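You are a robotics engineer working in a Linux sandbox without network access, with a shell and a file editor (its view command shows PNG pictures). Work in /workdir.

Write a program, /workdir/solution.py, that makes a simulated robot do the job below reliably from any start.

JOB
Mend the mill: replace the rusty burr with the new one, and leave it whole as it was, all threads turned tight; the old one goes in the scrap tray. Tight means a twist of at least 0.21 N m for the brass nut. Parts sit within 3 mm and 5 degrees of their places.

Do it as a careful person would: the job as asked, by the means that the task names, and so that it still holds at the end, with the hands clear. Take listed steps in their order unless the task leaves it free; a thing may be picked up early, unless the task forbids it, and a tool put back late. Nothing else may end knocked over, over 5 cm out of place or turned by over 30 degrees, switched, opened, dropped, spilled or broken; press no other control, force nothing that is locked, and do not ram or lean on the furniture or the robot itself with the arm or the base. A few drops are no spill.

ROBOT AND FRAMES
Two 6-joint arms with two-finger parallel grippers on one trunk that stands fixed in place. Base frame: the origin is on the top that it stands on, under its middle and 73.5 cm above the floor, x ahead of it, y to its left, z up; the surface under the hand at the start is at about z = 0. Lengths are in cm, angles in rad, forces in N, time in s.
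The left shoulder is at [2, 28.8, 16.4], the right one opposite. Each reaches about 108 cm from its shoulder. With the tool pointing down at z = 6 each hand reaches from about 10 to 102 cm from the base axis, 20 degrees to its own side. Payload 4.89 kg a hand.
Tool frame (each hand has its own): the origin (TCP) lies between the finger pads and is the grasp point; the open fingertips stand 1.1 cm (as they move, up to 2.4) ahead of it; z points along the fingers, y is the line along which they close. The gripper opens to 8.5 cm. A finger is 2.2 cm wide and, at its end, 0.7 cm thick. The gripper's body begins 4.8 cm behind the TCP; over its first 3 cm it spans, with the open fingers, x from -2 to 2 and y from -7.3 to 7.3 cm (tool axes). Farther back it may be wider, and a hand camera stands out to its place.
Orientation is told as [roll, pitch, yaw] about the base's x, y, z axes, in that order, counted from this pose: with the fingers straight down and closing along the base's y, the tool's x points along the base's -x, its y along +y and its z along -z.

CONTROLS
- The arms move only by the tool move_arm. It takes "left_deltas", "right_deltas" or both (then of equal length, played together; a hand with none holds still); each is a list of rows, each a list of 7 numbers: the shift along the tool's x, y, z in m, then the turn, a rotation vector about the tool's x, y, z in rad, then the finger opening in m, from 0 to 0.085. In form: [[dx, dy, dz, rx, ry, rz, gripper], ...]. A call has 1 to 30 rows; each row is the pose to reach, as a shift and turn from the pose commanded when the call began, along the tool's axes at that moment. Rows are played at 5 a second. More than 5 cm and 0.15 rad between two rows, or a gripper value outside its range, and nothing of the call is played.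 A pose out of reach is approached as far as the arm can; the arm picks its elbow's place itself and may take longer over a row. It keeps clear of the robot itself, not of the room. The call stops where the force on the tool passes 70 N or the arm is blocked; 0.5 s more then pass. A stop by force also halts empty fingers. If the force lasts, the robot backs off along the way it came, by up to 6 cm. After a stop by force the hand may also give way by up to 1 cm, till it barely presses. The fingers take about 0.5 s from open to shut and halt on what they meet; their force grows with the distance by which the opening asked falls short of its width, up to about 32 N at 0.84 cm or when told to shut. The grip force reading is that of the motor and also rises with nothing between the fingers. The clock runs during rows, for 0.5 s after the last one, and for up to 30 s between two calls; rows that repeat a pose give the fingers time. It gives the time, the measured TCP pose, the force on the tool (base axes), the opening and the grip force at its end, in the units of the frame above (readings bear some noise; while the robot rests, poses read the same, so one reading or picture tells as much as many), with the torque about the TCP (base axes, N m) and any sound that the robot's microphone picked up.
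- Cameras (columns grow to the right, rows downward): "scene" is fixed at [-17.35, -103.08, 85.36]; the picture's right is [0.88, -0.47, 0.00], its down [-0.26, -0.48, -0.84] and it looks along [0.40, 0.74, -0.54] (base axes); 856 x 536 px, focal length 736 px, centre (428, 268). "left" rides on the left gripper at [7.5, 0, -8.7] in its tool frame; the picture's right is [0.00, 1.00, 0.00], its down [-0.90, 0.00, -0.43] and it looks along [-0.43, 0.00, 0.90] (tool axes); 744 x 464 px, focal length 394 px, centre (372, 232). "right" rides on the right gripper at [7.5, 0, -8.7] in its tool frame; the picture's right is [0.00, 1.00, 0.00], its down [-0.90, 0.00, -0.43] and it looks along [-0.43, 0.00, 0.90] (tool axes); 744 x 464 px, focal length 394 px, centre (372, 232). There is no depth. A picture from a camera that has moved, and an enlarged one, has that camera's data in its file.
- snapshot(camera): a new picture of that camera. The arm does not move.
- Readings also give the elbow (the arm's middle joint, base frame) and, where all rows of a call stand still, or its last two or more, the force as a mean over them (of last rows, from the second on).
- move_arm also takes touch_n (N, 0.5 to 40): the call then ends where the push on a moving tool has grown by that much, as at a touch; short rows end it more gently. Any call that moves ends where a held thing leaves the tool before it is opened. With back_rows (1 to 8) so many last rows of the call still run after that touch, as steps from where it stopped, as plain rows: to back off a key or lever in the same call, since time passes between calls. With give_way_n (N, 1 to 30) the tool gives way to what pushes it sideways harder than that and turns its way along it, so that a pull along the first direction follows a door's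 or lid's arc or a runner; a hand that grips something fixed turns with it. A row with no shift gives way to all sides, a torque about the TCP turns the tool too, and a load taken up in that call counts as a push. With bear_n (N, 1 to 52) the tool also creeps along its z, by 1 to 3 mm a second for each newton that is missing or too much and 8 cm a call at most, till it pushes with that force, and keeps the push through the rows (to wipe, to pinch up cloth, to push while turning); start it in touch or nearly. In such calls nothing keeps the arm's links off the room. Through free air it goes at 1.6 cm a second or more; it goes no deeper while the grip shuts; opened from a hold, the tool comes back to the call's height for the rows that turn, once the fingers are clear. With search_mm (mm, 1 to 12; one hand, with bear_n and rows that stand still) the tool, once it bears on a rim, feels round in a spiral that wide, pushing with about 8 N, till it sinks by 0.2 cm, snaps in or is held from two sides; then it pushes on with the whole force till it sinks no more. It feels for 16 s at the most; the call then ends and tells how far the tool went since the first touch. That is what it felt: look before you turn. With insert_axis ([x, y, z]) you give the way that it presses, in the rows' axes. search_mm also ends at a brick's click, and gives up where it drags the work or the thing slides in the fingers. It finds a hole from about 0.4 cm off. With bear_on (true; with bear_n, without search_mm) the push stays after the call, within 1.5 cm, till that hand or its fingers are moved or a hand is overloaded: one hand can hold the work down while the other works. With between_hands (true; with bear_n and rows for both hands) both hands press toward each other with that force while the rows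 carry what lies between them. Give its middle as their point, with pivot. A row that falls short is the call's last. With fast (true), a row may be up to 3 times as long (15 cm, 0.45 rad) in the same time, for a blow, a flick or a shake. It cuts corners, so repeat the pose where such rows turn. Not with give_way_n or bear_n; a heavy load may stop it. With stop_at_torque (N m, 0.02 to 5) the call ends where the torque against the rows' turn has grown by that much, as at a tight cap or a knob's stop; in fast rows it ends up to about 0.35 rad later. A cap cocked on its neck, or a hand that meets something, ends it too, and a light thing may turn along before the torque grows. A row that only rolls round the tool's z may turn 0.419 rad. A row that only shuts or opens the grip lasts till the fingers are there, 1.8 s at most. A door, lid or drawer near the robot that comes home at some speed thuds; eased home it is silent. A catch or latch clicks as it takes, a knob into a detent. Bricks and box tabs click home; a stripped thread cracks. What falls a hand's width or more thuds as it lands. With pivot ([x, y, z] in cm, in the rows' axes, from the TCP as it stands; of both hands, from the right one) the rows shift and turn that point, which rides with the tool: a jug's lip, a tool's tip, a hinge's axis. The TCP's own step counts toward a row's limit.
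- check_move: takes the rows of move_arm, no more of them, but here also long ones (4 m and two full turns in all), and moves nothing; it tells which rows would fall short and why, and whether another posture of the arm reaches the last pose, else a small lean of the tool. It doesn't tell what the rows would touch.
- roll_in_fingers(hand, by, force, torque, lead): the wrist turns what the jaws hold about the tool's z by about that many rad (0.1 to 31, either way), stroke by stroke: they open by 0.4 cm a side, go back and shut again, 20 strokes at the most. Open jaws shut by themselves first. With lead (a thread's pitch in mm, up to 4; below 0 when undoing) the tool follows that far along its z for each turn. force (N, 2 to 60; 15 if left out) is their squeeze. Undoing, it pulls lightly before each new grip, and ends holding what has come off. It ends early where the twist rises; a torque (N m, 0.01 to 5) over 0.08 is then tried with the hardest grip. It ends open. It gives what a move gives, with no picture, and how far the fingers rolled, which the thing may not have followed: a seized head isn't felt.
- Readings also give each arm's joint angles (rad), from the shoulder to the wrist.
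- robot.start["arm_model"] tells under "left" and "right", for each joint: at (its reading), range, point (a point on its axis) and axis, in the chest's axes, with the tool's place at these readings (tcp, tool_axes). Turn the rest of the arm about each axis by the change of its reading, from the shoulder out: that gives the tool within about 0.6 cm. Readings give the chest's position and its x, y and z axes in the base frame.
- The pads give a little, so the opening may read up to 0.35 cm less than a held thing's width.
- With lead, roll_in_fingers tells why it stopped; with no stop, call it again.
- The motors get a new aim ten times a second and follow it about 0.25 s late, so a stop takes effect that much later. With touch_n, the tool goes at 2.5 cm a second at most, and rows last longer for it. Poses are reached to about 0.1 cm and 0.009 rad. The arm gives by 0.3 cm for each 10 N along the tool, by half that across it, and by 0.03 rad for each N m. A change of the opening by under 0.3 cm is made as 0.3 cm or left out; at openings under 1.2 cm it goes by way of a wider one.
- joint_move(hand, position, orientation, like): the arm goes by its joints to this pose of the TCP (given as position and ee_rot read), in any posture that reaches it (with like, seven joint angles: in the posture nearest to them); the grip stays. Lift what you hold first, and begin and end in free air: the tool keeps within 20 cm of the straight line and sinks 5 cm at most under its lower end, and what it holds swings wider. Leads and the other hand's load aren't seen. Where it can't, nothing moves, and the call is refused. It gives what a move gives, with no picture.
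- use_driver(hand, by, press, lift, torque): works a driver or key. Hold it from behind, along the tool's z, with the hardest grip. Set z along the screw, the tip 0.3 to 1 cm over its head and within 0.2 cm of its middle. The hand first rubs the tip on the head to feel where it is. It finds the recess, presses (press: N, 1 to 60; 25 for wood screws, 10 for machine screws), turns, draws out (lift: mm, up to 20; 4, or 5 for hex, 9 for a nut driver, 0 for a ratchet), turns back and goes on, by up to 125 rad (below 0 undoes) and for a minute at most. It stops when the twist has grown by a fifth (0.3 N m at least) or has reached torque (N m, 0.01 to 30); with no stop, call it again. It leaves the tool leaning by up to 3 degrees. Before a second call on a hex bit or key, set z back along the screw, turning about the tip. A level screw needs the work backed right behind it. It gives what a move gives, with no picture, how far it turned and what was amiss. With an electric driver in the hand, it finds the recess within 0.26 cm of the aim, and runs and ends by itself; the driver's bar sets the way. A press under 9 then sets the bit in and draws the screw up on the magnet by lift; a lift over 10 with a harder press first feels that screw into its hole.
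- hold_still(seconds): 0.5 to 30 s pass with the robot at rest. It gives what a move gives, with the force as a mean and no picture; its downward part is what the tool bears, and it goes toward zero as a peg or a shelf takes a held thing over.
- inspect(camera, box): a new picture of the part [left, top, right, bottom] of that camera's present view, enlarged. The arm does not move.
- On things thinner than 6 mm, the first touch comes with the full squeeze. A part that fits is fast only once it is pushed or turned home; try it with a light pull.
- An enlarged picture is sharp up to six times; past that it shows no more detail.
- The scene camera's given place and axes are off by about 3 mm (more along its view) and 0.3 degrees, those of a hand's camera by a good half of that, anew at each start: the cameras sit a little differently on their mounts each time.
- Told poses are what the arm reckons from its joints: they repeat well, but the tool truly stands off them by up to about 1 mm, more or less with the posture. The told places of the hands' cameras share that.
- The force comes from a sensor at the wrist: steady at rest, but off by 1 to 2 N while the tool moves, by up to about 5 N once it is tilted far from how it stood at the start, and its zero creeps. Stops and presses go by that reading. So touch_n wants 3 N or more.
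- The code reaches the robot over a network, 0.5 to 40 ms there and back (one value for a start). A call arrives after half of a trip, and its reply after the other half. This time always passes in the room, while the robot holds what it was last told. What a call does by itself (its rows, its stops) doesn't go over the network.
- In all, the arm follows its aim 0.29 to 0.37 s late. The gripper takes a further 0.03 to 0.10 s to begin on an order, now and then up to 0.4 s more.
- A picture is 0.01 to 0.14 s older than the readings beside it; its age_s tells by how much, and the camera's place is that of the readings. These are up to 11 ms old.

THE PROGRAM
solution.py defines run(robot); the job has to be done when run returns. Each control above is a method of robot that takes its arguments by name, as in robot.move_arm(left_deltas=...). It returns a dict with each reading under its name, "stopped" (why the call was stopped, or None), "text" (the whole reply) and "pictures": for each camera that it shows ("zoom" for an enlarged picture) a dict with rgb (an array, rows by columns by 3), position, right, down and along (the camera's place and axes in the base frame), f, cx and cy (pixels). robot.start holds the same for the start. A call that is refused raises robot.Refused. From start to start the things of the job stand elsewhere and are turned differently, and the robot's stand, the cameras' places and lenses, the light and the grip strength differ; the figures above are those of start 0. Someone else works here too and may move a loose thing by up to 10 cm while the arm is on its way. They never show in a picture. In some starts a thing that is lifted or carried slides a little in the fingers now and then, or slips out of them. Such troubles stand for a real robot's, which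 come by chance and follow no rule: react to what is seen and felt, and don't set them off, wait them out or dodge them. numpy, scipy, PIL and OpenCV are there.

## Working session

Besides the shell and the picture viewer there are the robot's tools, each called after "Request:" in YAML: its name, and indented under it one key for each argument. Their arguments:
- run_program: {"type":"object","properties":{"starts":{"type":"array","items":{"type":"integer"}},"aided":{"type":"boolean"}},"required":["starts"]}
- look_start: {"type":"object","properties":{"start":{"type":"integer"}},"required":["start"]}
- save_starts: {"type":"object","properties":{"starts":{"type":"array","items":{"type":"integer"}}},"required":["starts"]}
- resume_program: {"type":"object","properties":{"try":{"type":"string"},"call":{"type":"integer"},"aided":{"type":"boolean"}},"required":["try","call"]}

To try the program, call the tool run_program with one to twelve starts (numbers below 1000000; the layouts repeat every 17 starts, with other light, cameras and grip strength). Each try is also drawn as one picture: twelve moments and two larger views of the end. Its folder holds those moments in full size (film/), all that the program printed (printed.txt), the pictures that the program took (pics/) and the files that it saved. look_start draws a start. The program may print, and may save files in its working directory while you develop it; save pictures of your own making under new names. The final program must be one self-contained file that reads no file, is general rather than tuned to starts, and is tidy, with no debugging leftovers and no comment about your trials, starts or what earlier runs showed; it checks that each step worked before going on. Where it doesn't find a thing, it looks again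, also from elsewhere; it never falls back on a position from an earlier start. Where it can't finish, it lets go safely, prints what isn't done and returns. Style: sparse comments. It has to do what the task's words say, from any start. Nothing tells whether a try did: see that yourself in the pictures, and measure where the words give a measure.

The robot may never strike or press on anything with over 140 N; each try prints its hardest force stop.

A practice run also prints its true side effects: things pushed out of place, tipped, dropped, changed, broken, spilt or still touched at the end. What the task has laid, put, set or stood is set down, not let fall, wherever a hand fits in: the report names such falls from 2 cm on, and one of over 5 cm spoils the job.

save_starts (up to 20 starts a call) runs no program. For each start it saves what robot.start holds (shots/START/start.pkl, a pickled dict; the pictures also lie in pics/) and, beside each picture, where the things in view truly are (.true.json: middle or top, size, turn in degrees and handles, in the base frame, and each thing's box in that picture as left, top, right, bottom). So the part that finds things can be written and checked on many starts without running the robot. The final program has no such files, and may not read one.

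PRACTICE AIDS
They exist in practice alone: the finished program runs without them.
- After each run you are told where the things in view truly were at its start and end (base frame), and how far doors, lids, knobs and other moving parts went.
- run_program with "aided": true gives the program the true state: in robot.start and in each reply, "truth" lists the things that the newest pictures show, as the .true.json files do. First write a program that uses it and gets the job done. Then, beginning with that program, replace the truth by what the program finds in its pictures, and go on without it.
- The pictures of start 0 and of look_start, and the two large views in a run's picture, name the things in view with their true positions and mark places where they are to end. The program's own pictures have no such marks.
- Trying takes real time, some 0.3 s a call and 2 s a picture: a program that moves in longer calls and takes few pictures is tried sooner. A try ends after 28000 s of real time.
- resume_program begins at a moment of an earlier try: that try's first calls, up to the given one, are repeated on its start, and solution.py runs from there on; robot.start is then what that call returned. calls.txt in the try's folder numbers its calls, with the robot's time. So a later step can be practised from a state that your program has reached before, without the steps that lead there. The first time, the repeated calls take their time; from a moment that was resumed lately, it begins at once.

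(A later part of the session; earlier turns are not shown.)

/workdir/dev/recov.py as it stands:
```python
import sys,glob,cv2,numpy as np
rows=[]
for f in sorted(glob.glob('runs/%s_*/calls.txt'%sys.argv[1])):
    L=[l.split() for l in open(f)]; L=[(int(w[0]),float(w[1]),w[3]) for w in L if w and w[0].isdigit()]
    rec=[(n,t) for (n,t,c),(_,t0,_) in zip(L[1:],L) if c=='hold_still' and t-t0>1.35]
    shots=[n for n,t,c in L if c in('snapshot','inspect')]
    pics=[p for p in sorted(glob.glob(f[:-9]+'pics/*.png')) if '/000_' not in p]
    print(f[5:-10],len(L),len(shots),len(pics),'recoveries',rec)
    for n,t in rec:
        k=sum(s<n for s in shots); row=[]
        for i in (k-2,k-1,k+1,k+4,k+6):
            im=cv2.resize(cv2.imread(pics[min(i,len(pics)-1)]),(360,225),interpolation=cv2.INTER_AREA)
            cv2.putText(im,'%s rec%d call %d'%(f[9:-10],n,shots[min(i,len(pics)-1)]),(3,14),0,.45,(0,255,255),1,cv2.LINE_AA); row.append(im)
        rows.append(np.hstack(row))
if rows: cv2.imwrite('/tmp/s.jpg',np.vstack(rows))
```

Request:
run_program:
  starts: [152,153,154,155,156,157,158,159,160,161,162,163]

```text
start 152: the program ran to its end; ended at 661 s after 385 calls; force stops 0; side effects: none; picture: runs/045_start152/film.png
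truly, at the start (base frame, cm): mill base middle [33.2, 8.7, 10.3], turned -112.0 degrees; new burr middle [38.2, -11.6, 4.9], turned -48.0 degrees; mill hopper middle [33.2, 8.7, 12.2], turned -112.0 degrees; mill crank middle [31.4, 4.2, 18.9], turned -112.0 degrees; spacer middle [33.2, 8.7, 18.8], turned -112.0 degrees; brass nut middle [33.2, 8.7, 20.1], turned -112.0 degrees; rusty burr middle [33.2, 8.7, 13.4], turned -112.0 degrees; mill scrap top [18.1, -12.7, 0.4], turned 67.0 degrees; leaflet middle [67.4, -3.8, 13.3], turned -80.0 degrees
truly, at the end (base frame, cm): mill base middle [33.2, 8.7, 10.3], turned -112.0 degrees; new burr middle [33.3, 8.7, 13.4], turned -23.0 degrees; mill hopper middle [33.3, 8.6, 12.2], turned -112.0 degrees; mill crank middle [31.4, 4.2, 18.9], turned -113.0 degrees; spacer middle [33.3, 8.7, 18.8], turned -70.0 degrees; brass nut middle [33.2, 8.7, 20.1], turned -131.0 degrees; rusty burr middle [18.2, -12.7, 5.3], turned -159.0 degrees; mill scrap top [18.1, -12.7, 0.4], turned 67.0 degrees; scrap tray middle [18.1, -12.7, 1.4], turned 67.0 degrees

start 153: the program ran to its end; ended at 786 s after 466 calls; force stops 0; side effects: none; picture: runs/045_start153/film.png
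truly, at the start (base frame, cm): mill base middle [26.7, 7.1, 10.3], turned -138.0 degrees; new burr middle [41.5, -14.7, 4.9], turned 68.0 degrees; mill hopper middle [26.7, 7.1, 12.2], turned -138.0 degrees; mill crank middle [23.1, 3.9, 18.9], turned -138.0 degrees; spacer middle [26.7, 7.1, 18.8], turned -138.0 degrees; brass nut middle [26.7, 7.1, 20.1], turned -138.0 degrees; rusty burr middle [26.7, 7.1, 13.4], turned -138.0 degrees; mill scrap top [35.6, -28.1, 0.4], turned -105.0 degrees; leaflet middle [61.5, 6.7, 13.3], turned -94.0 degrees; scrap tray middle [35.6, -28.1, 1.4], turned -105.0 degrees
truly, at the end (base frame, cm): mill base middle [26.7, 7.1, 10.3], turned -138.0 degrees; new burr middle [26.8, 7.1, 13.4], turned 132.0 degrees; mill hopper middle [26.7, 7.1, 12.2], turned -138.0 degrees; mill crank middle [23.2, 3.9, 18.9], turned -139.0 degrees; spacer middle [26.8, 7.1, 18.8], turned -91.0 degrees; brass nut middle [26.7, 7.1, 20.1], turned -21.0 degrees; rusty burr middle [35.6, -28.1, 5.3], turned -150.0 degrees

start 154: the program ran to its end; ended at 671 s after 414 calls; force stops 0; side effects: none; picture: runs/045_start154/film.png
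truly, at the start (base frame, cm): mill base middle [40.4, 5.9, 10.3], turned -95.0 degrees; new burr middle [21.9, -7.7, 4.9], turned 157.0 degrees; mill hopper middle [40.4, 5.9, 12.2], turned -95.0 degrees; mill crank middle [39.9, 1.2, 18.9], turned -95.0 degrees; spacer middle [40.4, 5.9, 18.8], turned -95.0 degrees; brass nut middle [40.4, 5.9, 20.1], turned -95.0 degrees; rusty burr middle [40.4, 5.9, 13.4], turned -95.0 degrees; mill scrap top [39.3, -26.7, 0.4], turned -121.0 degrees; leaflet middle [66.2, -0.7, 13.3], turned -85.0 degrees; scrap tray middle [39.3, -26.7, 1.4], turned -121.0 degrees
truly, at the end (base frame, cm): mill base middle [40.4, 5.9, 10.3], turned -95.0 degrees; new burr middle [40.4, 5.9, 13.4], turned 174.0 degrees; mill hopper middle [40.4, 5.9, 12.2], turned -95.0 degrees; mill crank middle [39.9, 1.2, 18.9], turned -96.0 degrees; spacer middle [40.5, 6.0, 18.8], turned -55.0 degrees; brass nut middle [40.4, 5.9, 20.1], turned -25.0 degrees; rusty burr middle [39.3, -26.7, 5.3], turned -79.0 degrees; mill scrap top [39.3, -26.7, 0.4], turned -121.0 degrees; leaflet middle [66.2, -0.7, 13.3], turned -85.0 degrees; scrap tray middle [39.3, -26.7, 1.4], turned -121.0 degrees

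start 155: the program ran to its end; ended at 849 s after 548 calls; force stops 0; side effects: none; picture: runs/045_start155/film.png
truly, at the start (base frame, cm): mill base middle [26.5, 6.7, 10.3], turned -91.0 degrees; new burr middle [44.4, -12.2, 4.9], turned 110.0 degrees; mill hopper middle [26.5, 6.7, 12.2], turned -91.0 degrees; mill crank middle [26.4, 1.9, 18.9], turned -91.0 degrees; spacer middle [26.5, 6.7, 18.8], turned -91.0 degrees; brass nut middle [26.5, 6.7, 20.1], turned -91.0 degrees; rusty burr middle [26.5, 6.7, 13.4], turned -91.0 degrees; mill scrap top [46.6, -33.0, 0.4], turned -105.0 degrees; leaflet middle [68.5, 2.4, 13.3], turned -92.0 degrees
truly, at the end (base frame, cm): mill base middle [26.5, 6.7, 10.3], turned -91.0 degrees; new burr middle [26.5, 6.7, 13.4], turned 88.0 degrees; mill hopper middle [26.5, 6.7, 12.2], turned -91.0 degrees; mill crank middle [26.4, 1.9, 18.9], turned -92.0 degrees; spacer middle [26.6, 6.7, 18.8], turned -93.0 degrees; brass nut middle [26.5, 6.7, 20.1], turned 160.0 degrees; rusty burr middle [46.3, -32.9, 5.3], turned -150.0 degrees; mill scrap top [46.6, -33.0, 0.4], turned -105.0 degrees

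start 156: the program ran to its end; ended at 744 s after 473 calls; force stops 0; side effects: none; picture: runs/045_start156/film.png
truly, at the start (base frame, cm): mill base middle [38.5, 16.4, 10.3], turned -66.0 degrees; new burr middle [23.2, -0.8, 4.9], turned -173.0 degrees; mill hopper middle [38.5, 16.4, 12.2], turned -66.0 degrees; mill crank middle [40.5, 12.0, 18.9], turned -66.0 degrees; spacer middle [38.5, 16.4, 18.8], turned -66.0 degrees; brass nut middle [38.5, 16.4, 20.1], turned -66.0 degrees; rusty burr middle [38.5, 16.4, 13.4], turned -66.0 degrees; mill scrap top [42.6, -13.2, 0.4], turned -89.0 degrees; leaflet middle [65.8, 8.1, 13.3], turned -92.0 degrees; scrap tray middle [42.6, -13.2, 1.4], turned -89.0 degrees
truly, at the end (base frame, cm): mill base middle [38.5, 16.3, 10.3], turned -66.0 degrees; new burr middle [38.6, 16.3, 13.4], turned -156.0 degrees; mill hopper middle [38.6, 16.3, 12.2], turned -66.0 degrees; mill crank middle [40.5, 11.9, 18.9], turned -67.0 degrees; spacer middle [38.6, 16.4, 18.8], turned -107.0 degrees; brass nut middle [38.5, 16.4, 20.1], turned -42.0 degrees; rusty burr middle [42.6, -13.1, 5.3], turned -44.0 degrees; mill scrap top [42.6, -13.2, 0.4], turned -89.0 degrees; leaflet middle [65.8, 8.1, 13.3], turned -92.0 degrees; scrap tray middle [42.6, -13.2, 1.4], turned -89.0 degrees

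start 157: the program ran to its end; ended at 687 s after 414 calls; force stops 0; side effects: none; picture: runs/045_start157/film.png
truly, at the start (base frame, cm): mill base middle [25.6, 11.5, 10.3], turned -79.0 degrees; new burr middle [25.1, -5.5, 4.9], turned 25.0 degrees; mill hopper middle [25.6, 11.5, 12.2], turned -79.0 degrees; mill crank middle [26.5, 6.8, 18.9], turned -79.0 degrees; spacer middle [25.6, 11.5, 18.8], turned -79.0 degrees; brass nut middle [25.6, 11.5, 20.1], turned -79.0 degrees; rusty burr middle [25.6, 11.5, 13.4], turned -79.0 degrees; mill scrap top [25.9, -23.6, 0.4], turned 18.0 degrees; leaflet middle [55.7, -1.5, 13.3], turned -72.0 degrees
truly, at the end (base frame, cm): mill base middle [25.5, 11.5, 10.3], turned -79.0 degrees; new burr middle [25.5, 11.5, 13.4], turned 11.0 degrees; mill hopper middle [25.5, 11.5, 12.2], turned -79.0 degrees; mill crank middle [26.4, 6.8, 18.9], turned -80.0 degrees; spacer middle [25.6, 11.5, 18.8], turned -87.0 degrees; brass nut middle [25.6, 11.5, 20.1], turned -53.0 degrees; rusty burr middle [25.9, -23.6, 5.3], turned -117.0 degrees; mill scrap top [25.9, -23.6, 0.4], turned 18.0 degrees; leaflet middle [55.7, -1.5, 13.3], turned -72.0 degrees

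start 158: the program ran to its end; ended at 682 s after 432 calls; force stops 0; side effects: none; picture: runs/045_start158/film.png
truly, at the start (base frame, cm): mill base middle [24.8, 7.6, 10.3], turned -143.0 degrees; new burr middle [46.9, 7.1, 4.9], turned 46.0 degrees; mill hopper middle [24.8, 7.6, 12.2], turned -143.0 degrees; mill crank middle [21.0, 4.7, 18.9], turned -143.0 degrees; spacer middle [24.8, 7.6, 18.8], turned -143.0 degrees; brass nut middle [24.8, 7.6, 20.1], turned -143.0 degrees; rusty burr middle [24.8, 7.6, 13.4], turned -143.0 degrees; mill scrap top [36.1, -24.2, 0.4], turned -77.0 degrees; leaflet middle [64.1, 4.8, 13.3], turned -94.0 degrees; scrap tray middle [36.1, -24.2, 1.4], turned -77.0 degrees
truly, at the end (base frame, cm): mill base middle [24.8, 7.6, 10.3], turned -143.0 degrees; new burr middle [24.8, 7.6, 13.4], turned 37.0 degrees; mill hopper middle [24.7, 7.6, 12.2], turned -143.0 degrees; mill crank middle [20.9, 4.8, 18.9], turned -144.0 degrees; spacer middle [24.8, 7.6, 18.8], turned -99.0 degrees; brass nut middle [24.8, 7.6, 20.1], turned 112.0 degrees; rusty burr middle [36.1, -24.1, 5.3], turned -122.0 degrees; mill scrap top [36.1, -24.2, 0.4], turned -77.0 degrees

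start 159: the program ran to its end; ended at 739 s after 466 calls; force stops 0; side effects: none; picture: runs/045_start159/film.png
truly, at the start (base frame, cm): mill base middle [43.6, 1.7, 10.3], turned -125.0 degrees; new burr middle [24.3, -11.9, 4.9], turned -120.0 degrees; mill hopper middle [43.6, 1.7, 12.2], turned -125.0 degrees; mill crank middle [40.8, -2.2, 18.9], turned -125.0 degrees; spacer middle [43.6, 1.7, 18.8], turned -125.0 degrees; brass nut middle [43.6, 1.7, 20.1], turned -125.0 degrees; rusty burr middle [43.6, 1.7, 13.4], turned -125.0 degrees; mill scrap top [45.9, -26.6, 0.4], turned -79.0 degrees; scrap tray middle [45.9, -26.6, 1.4], turned -79.0 degrees; leaflet middle [69.7, 2.5, 13.3], turned -85.0 degrees
truly, at the end (base frame, cm): mill base middle [43.6, 1.7, 10.3], turned -125.0 degrees; new burr middle [43.7, 1.7, 13.4], turned 144.0 degrees; mill hopper middle [43.6, 1.7, 12.2], turned -125.0 degrees; mill crank middle [40.8, -2.2, 18.9], turned -126.0 degrees; spacer middle [43.7, 1.7, 18.8], turned -82.0 degrees; brass nut middle [43.6, 1.7, 20.1], turned 146.0 degrees; rusty burr middle [45.9, -26.6, 5.3], turned -124.0 degrees; mill scrap top [45.9, -26.6, 0.4], turned -79.0 degrees; scrap tray middle [45.9, -26.6, 1.4], turned -79.0 degrees; leaflet middle [69.7, 2.5, 13.3], turned -85.0 degrees

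start 160: the program ran to its end; ended at 700 s after 420 calls; force stops 0; side effects: none; picture: runs/045_start160/film.png
truly, at the start (base frame, cm): mill base middle [26.5, 14.9, 10.3], turned -90.0 degrees; new burr middle [28.3, -8.3, 4.9], turned -170.0 degrees; mill hopper middle [26.5, 14.9, 12.2], turned -90.0 degrees; mill crank middle [26.5, 10.1, 18.9], turned -90.0 degrees; spacer middle [26.5, 14.9, 18.8], turned -90.0 degrees; brass nut middle [26.5, 14.9, 20.1], turned -90.0 degrees; rusty burr middle [26.5, 14.9, 13.4], turned -90.0 degrees; mill scrap top [42.2, -23.0, 0.4], turned -62.0 degrees
truly, at the end (base frame, cm): mill base middle [26.5, 14.9, 10.3], turned -90.0 degrees; new burr middle [26.5, 14.9, 13.4], turned 179.0 degrees; mill hopper middle [26.5, 14.9, 12.2], turned -91.0 degrees; mill crank middle [26.4, 10.1, 18.9], turned -92.0 degrees; spacer middle [26.5, 14.9, 18.8], turned -43.0 degrees; brass nut middle [26.5, 14.9, 20.1], turned 164.0 degrees; rusty burr middle [42.3, -23.0, 5.3], turned -108.0 degrees; mill scrap top [42.2, -23.0, 0.4], turned -62.0 degrees; leaflet middle [54.6, 16.8, 13.3], turned -84.0 degrees

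start 161: the program ran to its end; ended at 619 s after 368 calls; force stops 0; side effects: none; picture: runs/045_start161/film.png
truly, at the start (base frame, cm): mill base middle [32.1, 11.9, 10.3], turned -102.0 degrees; mill hopper middle [32.1, 11.9, 12.2], turned -102.0 degrees; mill crank middle [31.1, 7.2, 18.9], turned -103.0 degrees; spacer middle [32.1, 11.9, 18.8], turned -102.0 degrees; brass nut middle [32.1, 11.9, 20.1], turned -102.0 degrees; rusty burr middle [32.1, 11.9, 13.4], turned -102.0 degrees; mill scrap top [35.3, -12.2, 0.4], turned 70.0 degrees; leaflet middle [61.6, -3.1, 13.3], turned -87.0 degrees; scrap tray middle [35.3, -12.2, 1.4], turned 70.0 degrees
truly, at the end (base frame, cm): mill base middle [32.1, 11.9, 10.3], turned -103.0 degrees; new burr middle [32.2, 11.9, 13.4], turned -14.0 degrees; mill hopper middle [32.2, 11.9, 12.2], turned -102.0 degrees; mill crank middle [31.0, 7.3, 18.9], turned -104.0 degrees; spacer middle [32.2, 11.9, 18.8], turned -107.0 degrees; brass nut middle [32.1, 11.9, 20.1], turned 149.0 degrees; rusty burr middle [35.3, -12.2, 5.3], turned -65.0 degrees; mill scrap top [35.3, -12.2, 0.4], turned 70.0 degrees; scrap tray middle [35.3, -12.2, 1.4], turned 70.0 degrees; leaflet middle [61.6, -3.1, 13.3], turned -87.0 degrees

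start 162: the program ran to its end; ended at 790 s after 493 calls; force stops 0; side effects: none; picture: runs/045_start162/film.png
truly, at the start (base frame, cm): mill base middle [27.2, 0.5, 10.3], turned -93.0 degrees; new burr middle [34.7, -22.8, 4.9], turned -56.0 degrees; mill hopper middle [27.3, 0.5, 12.2], turned -93.0 degrees; mill crank middle [27.0, -4.3, 18.9], turned -93.0 degrees; spacer middle [27.3, 0.5, 18.8], turned -93.0 degrees; brass nut middle [27.3, 0.5, 20.1], turned -93.0 degrees; rusty burr middle [27.3, 0.5, 13.4], turned -93.0 degrees; mill scrap top [50.7, -1.3, 0.4], turned -151.0 degrees
truly, at the end (base frame, cm): mill base middle [27.2, 0.5, 10.3], turned -93.0 degrees; new burr middle [27.3, 0.5, 13.4], turned -3.0 degrees; mill hopper middle [27.3, 0.5, 12.2], turned -92.0 degrees; mill crank middle [27.0, -4.3, 18.9], turned -94.0 degrees; spacer middle [27.3, 0.5, 18.8], turned -103.0 degrees; brass nut middle [27.3, 0.5, 20.1], turned -62.0 degrees; rusty burr middle [50.7, -1.3, 5.3], turned -106.0 degrees; mill scrap top [50.7, -1.3, 0.4], turned -151.0 degrees

start 163: the program ran to its end; ended at 641 s after 389 calls; force stops 0; side effects: none; picture: runs/045_start163/film.png
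truly, at the start (base frame, cm): mill base middle [20.5, 11.2, 10.3], turned -149.0 degrees; new burr middle [44.8, 2.0, 4.9], turned 57.0 degrees; mill hopper middle [20.5, 11.2, 12.2], turned -149.0 degrees; mill crank middle [16.4, 8.7, 18.9], turned -149.0 degrees; spacer middle [20.5, 11.2, 18.8], turned -149.0 degrees; brass nut middle [20.5, 11.2, 20.1], turned -149.0 degrees; rusty burr middle [20.5, 11.2, 13.4], turned -149.0 degrees; mill scrap top [37.8, -20.1, 0.4], turned -156.0 degrees; leaflet middle [62.7, 19.9, 13.3], turned -90.0 degrees; scrap tray middle [37.8, -20.1, 1.4], turned -156.0 degrees
truly, at the end (base frame, cm): mill base middle [20.5, 11.2, 10.3], turned -149.0 degrees; new burr middle [20.5, 11.2, 13.4], turned 33.0 degrees; mill hopper middle [20.5, 11.2, 12.2], turned -149.0 degrees; mill crank middle [16.4, 8.7, 18.9], turned -149.0 degrees; spacer middle [20.6, 11.2, 18.8], turned -146.0 degrees; brass nut middle [20.5, 11.2, 20.1], turned -167.0 degrees; rusty burr middle [37.8, -20.1, 5.3], turned 159.0 degrees; mill scrap top [37.8, -20.1, 0.4], turned -156.0 degrees
```

```bash
cd /workdir && cat runs/045_*/printed.txt; python3 dev/recov.py 045
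```

```text
045_start152 385 73 73 recoveries []
045_start153 466 92 92 recoveries [(222, 375.4), (267, 446.7)]
045_start154 414 73 73 recoveries []
045_start155 548 101 101 recoveries [(178, 291.7), (186, 303.1), (239, 380.9), (282, 445.5)]
045_start156 473 82 82 recoveries [(195, 324.6)]
045_start157 414 73 73 recoveries []
045_start158 432 73 73 recoveries []
045_start159 466 79 79 recoveries [(184, 309.3)]
045_start160 420 73 73 recoveries []
045_start161 368 73 73 recoveries []
045_start162 493 86 86 recoveries [(113, 198.5), (162, 282.9)]
045_start163 389 73 73 recoveries []
```

View /tmp/s.jpg

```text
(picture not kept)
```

Request:
run_program:
  starts: [164,165,166,167,168,169,170,171,172,173,174,175]

```text
start 164: the program ran to its end; ended at 708 s after 434 calls; force stops 0; side effects: none; picture: runs/046_start164/film.png
truly, at the start (base frame, cm): mill base middle [41.9, 12.0, 10.3], turned -133.0 degrees; new burr middle [37.9, -25.9, 4.9], turned 30.0 degrees; mill hopper middle [41.9, 12.0, 12.2], turned -133.0 degrees; mill crank middle [38.6, 8.5, 18.9], turned -134.0 degrees; spacer middle [41.9, 12.0, 18.8], turned -133.0 degrees; brass nut middle [41.9, 12.0, 20.1], turned -133.0 degrees; rusty burr middle [41.9, 12.0, 13.4], turned -133.0 degrees; mill scrap top [44.3, -9.3, 0.4], turned -61.0 degrees; leaflet middle [66.9, 10.8, 13.3], turned -86.0 degrees; scrap tray middle [44.3, -9.3, 1.4], turned -61.0 degrees
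truly, at the end (base frame, cm): mill base middle [41.9, 12.0, 10.3], turned -133.0 degrees; new burr middle [41.9, 12.1, 13.4], turned 46.0 degrees; mill hopper middle [41.9, 12.0, 12.2], turned -134.0 degrees; mill crank middle [38.6, 8.6, 18.9], turned -135.0 degrees; spacer middle [42.0, 12.0, 18.8], turned -136.0 degrees; brass nut middle [41.9, 12.0, 20.1], turned -85.0 degrees; rusty burr middle [44.3, -9.2, 5.3], turned -105.0 degrees; mill scrap top [44.3, -9.3, 0.4], turned -61.0 degrees; scrap tray middle [44.3, -9.3, 1.4], turned -61.0 degrees; leaflet middle [66.9, 10.8, 13.3], turned -86.0 degrees

start 165: the program ran to its end; ended at 728 s after 458 calls; force stops 0; side effects: none; picture: runs/046_start165/film.png
truly, at the start (base frame, cm): mill base middle [38.3, -1.7, 10.3], turned -85.0 degrees; new burr middle [39.0, 21.0, 4.9], turned -50.0 degrees; mill hopper middle [38.4, -1.7, 12.2], turned -85.0 degrees; mill crank middle [38.8, -6.4, 18.9], turned -85.0 degrees; spacer middle [38.4, -1.7, 18.8], turned -85.0 degrees; brass nut middle [38.4, -1.7, 20.1], turned -85.0 degrees; rusty burr middle [38.4, -1.7, 13.4], turned -85.0 degrees; mill scrap top [49.8, -23.3, 0.4], turned -52.0 degrees; leaflet middle [63.8, 12.7, 13.3], turned -94.0 degrees
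truly, at the end (base frame, cm): mill base middle [38.3, -1.7, 10.3], turned -85.0 degrees; new burr middle [38.4, -1.6, 13.4], turned -85.0 degrees; mill hopper middle [38.4, -1.7, 12.2], turned -85.0 degrees; mill crank middle [38.8, -6.4, 18.9], turned -85.0 degrees; spacer middle [38.4, -1.6, 18.8], turned -95.0 degrees; brass nut middle [38.4, -1.7, 20.1], turned 141.0 degrees; rusty burr middle [49.5, -23.5, 5.3], turned -97.0 degrees; mill scrap top [49.8, -23.3, 0.4], turned -52.0 degrees; scrap tray middle [49.8, -23.3, 1.4], turned -52.0 degrees

start 166: the program ran to its end; ended at 707 s after 424 calls; force stops 0; side effects: none; picture: runs/046_start166/film.png
truly, at the start (base frame, cm): mill base middle [36.7, 14.4, 10.3], turned -25.0 degrees; new burr middle [20.6, -4.8, 4.9], turned -133.0 degrees; mill hopper middle [36.7, 14.4, 12.2], turned -25.0 degrees; mill crank middle [41.0, 12.4, 18.9], turned -25.0 degrees; spacer middle [36.7, 14.4, 18.8], turned -25.0 degrees; brass nut middle [36.7, 14.5, 20.1], turned -25.0 degrees; rusty burr middle [36.7, 14.4, 13.4], turned -25.0 degrees; mill scrap top [34.8, -7.2, 0.4], turned 180.0 degrees; scrap tray middle [34.8, -7.2, 1.4], turned 180.0 degrees
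truly, at the end (base frame, cm): mill base middle [36.7, 14.4, 10.3], turned -25.0 degrees; new burr middle [36.7, 14.5, 13.4], turned -114.0 degrees; mill hopper middle [36.7, 14.5, 12.2], turned -25.0 degrees; mill crank middle [41.1, 12.4, 18.9], turned -25.0 degrees; spacer middle [36.7, 14.5, 18.8], turned -28.0 degrees; brass nut middle [36.7, 14.5, 20.1], turned -65.0 degrees; rusty burr middle [34.8, -7.2, 5.3], turned -45.0 degrees; mill scrap top [34.8, -7.2, 0.4], turned 180.0 degrees; scrap tray middle [34.8, -7.2, 1.4], turned 180.0 degrees; leaflet middle [66.1, 3.4, 13.3], turned -84.0 degrees

start 167: the program ran to its end; ended at 705 s after 438 calls; force stops 0; side effects: none; picture: runs/046_start167/film.png
truly, at the start (base frame, cm): mill base middle [41.0, 21.6, 10.3], turned -151.0 degrees; new burr middle [40.3, -5.7, 4.9], turned 14.0 degrees; mill hopper middle [41.1, 21.6, 12.2], turned -151.0 degrees; mill crank middle [36.9, 19.2, 18.9], turned -151.0 degrees; spacer middle [41.0, 21.6, 18.8], turned -151.0 degrees; brass nut middle [41.1, 21.6, 20.1], turned -151.0 degrees; rusty burr middle [41.1, 21.6, 13.4], turned -151.0 degrees; mill scrap top [43.6, -19.1, 0.4], turned -71.0 degrees; leaflet middle [69.4, 5.2, 13.3], turned -93.0 degrees; scrap tray middle [43.6, -19.1, 1.4], turned -71.0 degrees
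truly, at the end (base frame, cm): mill base middle [41.0, 21.6, 10.3], turned -151.0 degrees; new burr middle [41.1, 21.6, 13.4], turned 29.0 degrees; mill hopper middle [41.1, 21.6, 12.2], turned -151.0 degrees; mill crank middle [36.8, 19.3, 18.9], turned -152.0 degrees; spacer middle [41.1, 21.5, 18.8], turned 161.0 degrees; brass nut middle [41.0, 21.6, 20.1], turned 144.0 degrees; rusty burr middle [43.6, -19.2, 5.3], turned -116.0 degrees

start 168: the program ran to its end; ended at 709 s after 413 calls; force stops 0; side effects: none; picture: runs/046_start168/film.png
truly, at the start (base frame, cm): mill base middle [35.9, 12.6, 10.3], turned -138.0 degrees; new burr middle [15.7, -5.3, 4.9], turned -15.0 degrees; mill hopper middle [35.9, 12.6, 12.2], turned -138.0 degrees; mill crank middle [32.4, 9.4, 18.9], turned -139.0 degrees; spacer middle [35.9, 12.6, 18.8], turned -138.0 degrees; brass nut middle [35.9, 12.6, 20.1], turned -138.0 degrees; rusty burr middle [35.9, 12.6, 13.4], turned -138.0 degrees; mill scrap top [30.9, -19.6, 0.4], turned -114.0 degrees
truly, at the end (base frame, cm): mill base middle [35.9, 12.6, 10.3], turned -138.0 degrees; new burr middle [35.9, 12.6, 13.4], turned -47.0 degrees; mill hopper middle [35.9, 12.6, 12.2], turned -139.0 degrees; mill crank middle [32.4, 9.5, 18.9], turned -138.0 degrees; spacer middle [36.0, 12.6, 18.8], turned -32.0 degrees; brass nut middle [35.9, 12.6, 20.1], turned 160.0 degrees; rusty burr middle [30.9, -19.5, 5.3], turned -159.0 degrees; mill scrap top [30.9, -19.6, 0.4], turned -114.0 degrees; leaflet middle [62.9, 6.0, 13.3], turned -83.0 degrees

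start 169: the program ran to its end; ended at 652 s after 371 calls; force stops 0; side effects: none; picture: runs/046_start169/film.png
truly, at the start (base frame, cm): mill base middle [33.2, 8.7, 10.3], turned -112.0 degrees; new burr middle [38.2, -11.6, 4.9], turned -48.0 degrees; mill hopper middle [33.2, 8.7, 12.2], turned -112.0 degrees; mill crank middle [31.4, 4.2, 18.9], turned -112.0 degrees; spacer middle [33.2, 8.7, 18.8], turned -112.0 degrees; brass nut middle [33.2, 8.7, 20.1], turned -112.0 degrees; rusty burr middle [33.2, 8.7, 13.4], turned -112.0 degrees; mill scrap top [18.1, -12.7, 0.4], turned 67.0 degrees; leaflet middle [67.4, -3.8, 13.3], turned -80.0 degrees
truly, at the end (base frame, cm): mill base middle [33.2, 8.7, 10.3], turned -112.0 degrees; new burr middle [33.3, 8.7, 13.4], turned -22.0 degrees; mill hopper middle [33.2, 8.7, 12.2], turned -112.0 degrees; mill crank middle [31.4, 4.3, 18.9], turned -113.0 degrees; spacer middle [33.3, 8.7, 18.8], turned -64.0 degrees; brass nut middle [33.2, 8.7, 20.1], turned 145.0 degrees; rusty burr middle [18.1, -12.7, 5.3], turned -158.0 degrees; mill scrap top [18.1, -12.7, 0.4], turned 67.0 degrees; scrap tray middle [18.1, -12.7, 1.4], turned 67.0 degrees

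start 170: the program ran to its end; ended at 661 s after 372 calls; force stops 0; side effects: none; picture: runs/046_start170/film.png
truly, at the start (base frame, cm): mill base middle [26.7, 7.1, 10.3], turned -138.0 degrees; new burr middle [41.5, -14.7, 4.9], turned 68.0 degrees; mill hopper middle [26.7, 7.1, 12.2], turned -138.0 degrees; mill crank middle [23.1, 3.9, 18.9], turned -138.0 degrees; spacer middle [26.7, 7.1, 18.8], turned -138.0 degrees; brass nut middle [26.7, 7.1, 20.1], turned -138.0 degrees; rusty burr middle [26.7, 7.1, 13.4], turned -138.0 degrees; mill scrap top [35.6, -28.1, 0.4], turned -105.0 degrees; leaflet middle [61.5, 6.7, 13.3], turned -94.0 degrees
truly, at the end (base frame, cm): mill base middle [26.7, 7.1, 10.3], turned -138.0 degrees; new burr middle [26.7, 7.1, 13.4], turned 132.0 degrees; mill hopper middle [26.7, 7.1, 12.2], turned -138.0 degrees; mill crank middle [23.2, 3.9, 18.9], turned -139.0 degrees; spacer middle [26.8, 7.1, 18.8], turned -138.0 degrees; brass nut middle [26.7, 7.1, 20.1], turned 71.0 degrees; rusty burr middle [35.6, -28.1, 5.3], turned -150.0 degrees; mill scrap top [35.6, -28.1, 0.4], turned -105.0 degrees

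start 171: the program ran to its end; ended at 671 s after 407 calls; force stops 0; side effects: none; picture: runs/046_start171/film.png
truly, at the start (base frame, cm): mill base middle [40.4, 5.9, 10.3], turned -95.0 degrees; new burr middle [21.9, -7.7, 4.9], turned 157.0 degrees; mill hopper middle [40.4, 5.9, 12.2], turned -95.0 degrees; mill crank middle [39.9, 1.2, 18.9], turned -95.0 degrees; spacer middle [40.4, 5.9, 18.8], turned -95.0 degrees; brass nut middle [40.4, 5.9, 20.1], turned -95.0 degrees; rusty burr middle [40.4, 5.9, 13.4], turned -95.0 degrees; mill scrap top [39.2, -26.7, 0.4], turned -121.0 degrees; leaflet middle [66.2, -0.7, 13.3], turned -85.0 degrees; scrap tray middle [39.2, -26.7, 1.4], turned -121.0 degrees
truly, at the end (base frame, cm): mill base middle [40.4, 5.9, 10.3], turned -95.0 degrees; new burr middle [40.5, 5.9, 13.4], turned 174.0 degrees; mill hopper middle [40.5, 5.9, 12.2], turned -95.0 degrees; mill crank middle [40.0, 1.2, 18.9], turned -97.0 degrees; spacer middle [40.5, 6.0, 18.8], turned -46.0 degrees; brass nut middle [40.4, 5.9, 20.1], turned -65.0 degrees; rusty burr middle [39.3, -26.7, 5.3], turned -76.0 degrees; mill scrap top [39.2, -26.7, 0.4], turned -121.0 degrees; leaflet middle [66.2, -0.7, 13.3], turned -85.0 degrees; scrap tray middle [39.2, -26.7, 1.4], turned -121.0 degrees

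start 172: the program ran to its end; ended at 643 s after 407 calls; force stops 0; side effects: none; picture: runs/046_start172/film.png
truly, at the start (base frame, cm): mill base middle [26.5, 6.7, 10.3], turned -91.0 degrees; new burr middle [44.4, -12.2, 4.9], turned 110.0 degrees; mill hopper middle [26.5, 6.7, 12.2], turned -91.0 degrees; mill crank middle [26.4, 1.9, 18.9], turned -91.0 degrees; spacer middle [26.5, 6.7, 18.8], turned -91.0 degrees; brass nut middle [26.5, 6.7, 20.1], turned -91.0 degrees; rusty burr middle [26.5, 6.7, 13.4], turned -91.0 degrees; mill scrap top [46.6, -33.0, 0.4], turned -105.0 degrees; leaflet middle [68.5, 2.4, 13.3], turned -92.0 degrees; scrap tray middle [46.6, -33.0, 1.4], turned -105.0 degrees
truly, at the end (base frame, cm): mill base middle [26.5, 6.7, 10.3], turned -91.0 degrees; new burr middle [26.5, 6.7, 13.4], turned 88.0 degrees; mill hopper middle [26.5, 6.7, 12.2], turned -91.0 degrees; mill crank middle [26.4, 1.9, 18.9], turned -92.0 degrees; spacer middle [26.6, 6.7, 18.8], turned -99.0 degrees; brass nut middle [26.5, 6.7, 20.1], turned -131.0 degrees; rusty burr middle [46.7, -33.0, 5.3], turned -150.0 degrees; mill scrap top [46.6, -33.0, 0.4], turned -105.0 degrees

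start 173: the program ran to its end; ended at 721 s after 459 calls; force stops 0; side effects: none; picture: runs/046_start173/film.png
truly, at the start (base frame, cm): mill base middle [38.5, 16.4, 10.3], turned -66.0 degrees; new burr middle [23.2, -0.8, 4.9], turned -173.0 degrees; mill hopper middle [38.5, 16.4, 12.2], turned -66.0 degrees; mill crank middle [40.5, 12.0, 18.9], turned -66.0 degrees; spacer middle [38.5, 16.4, 18.8], turned -66.0 degrees; brass nut middle [38.5, 16.4, 20.1], turned -66.0 degrees; rusty burr middle [38.5, 16.4, 13.4], turned -66.0 degrees; mill scrap top [42.6, -13.2, 0.4], turned -89.0 degrees; leaflet middle [65.8, 8.1, 13.3], turned -92.0 degrees; scrap tray middle [42.6, -13.2, 1.4], turned -89.0 degrees
truly, at the end (base frame, cm): mill base middle [38.5, 16.4, 10.3], turned -66.0 degrees; new burr middle [38.5, 16.4, 13.4], turned -155.0 degrees; mill hopper middle [38.5, 16.4, 12.2], turned -66.0 degrees; mill crank middle [40.4, 12.1, 18.9], turned -66.0 degrees; spacer middle [38.5, 16.5, 18.8], turned -122.0 degrees; brass nut middle [38.5, 16.4, 20.1], turned 73.0 degrees; rusty burr middle [42.7, -13.5, 5.3], turned -44.0 degrees; leaflet middle [65.8, 8.1, 13.3], turned -92.0 degrees; scrap tray middle [42.6, -13.2, 1.4], turned -89.0 degrees

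start 174: the program ran to its end; ended at 692 s after 434 calls; force stops 0; side effects: none; picture: runs/046_start174/film.png
truly, at the start (base frame, cm): mill base middle [25.5, 11.5, 10.3], turned -79.0 degrees; new burr middle [25.1, -5.4, 4.9], turned 25.0 degrees; mill hopper middle [25.6, 11.5, 12.2], turned -79.0 degrees; mill crank middle [26.5, 6.8, 18.9], turned -79.0 degrees; spacer middle [25.6, 11.5, 18.8], turned -79.0 degrees; brass nut middle [25.6, 11.5, 20.1], turned -79.0 degrees; rusty burr middle [25.6, 11.5, 13.4], turned -79.0 degrees; mill scrap top [25.9, -23.6, 0.4], turned 18.0 degrees; leaflet middle [55.7, -1.5, 13.3], turned -72.0 degrees
truly, at the end (base frame, cm): mill base middle [25.5, 11.5, 10.3], turned -79.0 degrees; new burr middle [25.5, 11.5, 13.4], turned 11.0 degrees; mill hopper middle [25.5, 11.5, 12.2], turned -80.0 degrees; mill crank middle [26.4, 6.8, 18.9], turned -80.0 degrees; spacer middle [25.6, 11.5, 18.8], turned -81.0 degrees; brass nut middle [25.6, 11.5, 20.1], turned -142.0 degrees; rusty burr middle [25.9, -23.5, 5.3], turned -117.0 degrees; mill scrap top [25.9, -23.6, 0.4], turned 18.0 degrees; leaflet middle [55.7, -1.5, 13.3], turned -72.0 degrees

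start 175: the program ran to its end; ended at 631 s after 364 calls; force stops 0; side effects: none; picture: runs/046_start175/film.png
truly, at the start (base frame, cm): mill base middle [24.8, 7.6, 10.3], turned -143.0 degrees; new burr middle [46.9, 7.1, 4.9], turned 46.0 degrees; mill hopper middle [24.8, 7.6, 12.2], turned -143.0 degrees; mill crank middle [21.0, 4.7, 18.9], turned -143.0 degrees; spacer middle [24.8, 7.6, 18.8], turned -143.0 degrees; brass nut middle [24.8, 7.6, 20.1], turned -143.0 degrees; rusty burr middle [24.8, 7.6, 13.4], turned -143.0 degrees; mill scrap top [36.1, -24.2, 0.4], turned -77.0 degrees; leaflet middle [64.1, 4.8, 13.3], turned -94.0 degrees; scrap tray middle [36.1, -24.2, 1.4], turned -77.0 degrees
truly, at the end (base frame, cm): mill base middle [24.7, 7.6, 10.3], turned -143.0 degrees; new burr middle [24.8, 7.6, 13.4], turned 37.0 degrees; mill hopper middle [24.7, 7.6, 12.2], turned -143.0 degrees; mill crank middle [20.9, 4.7, 18.9], turned -143.0 degrees; spacer middle [24.8, 7.6, 18.8], turned -102.0 degrees; brass nut middle [24.8, 7.6, 20.1], turned 157.0 degrees; rusty burr middle [36.1, -24.2, 5.3], turned -122.0 degrees; mill scrap top [36.1, -24.2, 0.4], turned -77.0 degrees
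```

```bash
cd /workdir && cat runs/046_*/printed.txt; python3 dev/recov.py 046; md5sum solution.py runs/04[456]_*/solution.py | awk '{print $1}' | sort | uniq -c; grep -n '#' solution.py | grep -v '# ----'
```

```text
046_start164 434 73 73 recoveries []
046_start165 458 73 73 recoveries []
046_start166 424 73 73 recoveries []
046_start167 438 73 73 recoveries []
046_start168 413 80 80 recoveries [(235, 404.5)]
046_start169 371 73 73 recoveries []
046_start170 372 73 73 recoveries []
046_start171 407 80 80 recoveries [(192, 318.9)]
046_start172 407 73 73 recoveries []
046_start173 459 73 73 recoveries []
046_start174 434 73 73 recoveries []
046_start175 364 73 73 recoveries []
     37 9c35b431ef64d5512e63256d51efb6e8
111:# An edge point holds its place, its tangent and the normals of the two faces beside it;
112:# it shows where just one of these faces the camera. Creases are made to show always.
280:# Hue in degrees and saturation, each from and to, with the table taken for grey.
309:# The hand frame is the tool frame turned over, so that its z is up while the fingers point down.
472:# How far a fit may stray from its first guess: shifts along, and turns about, the base axes.
```

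View /tmp/s.jpg

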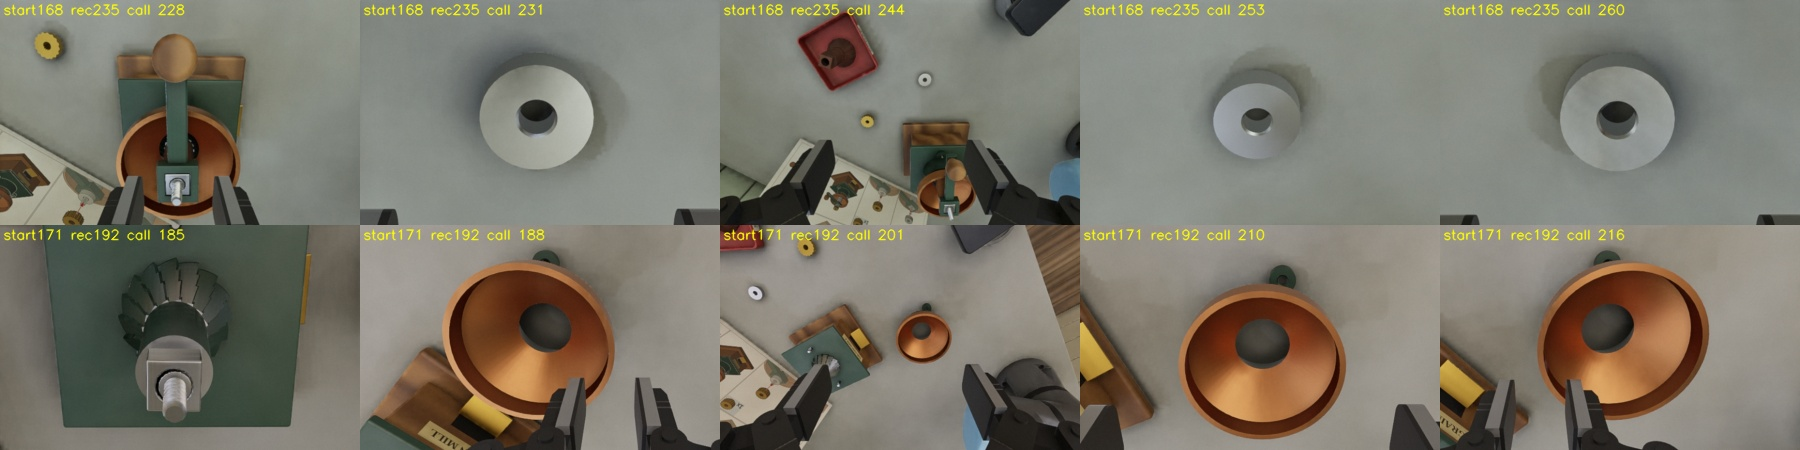

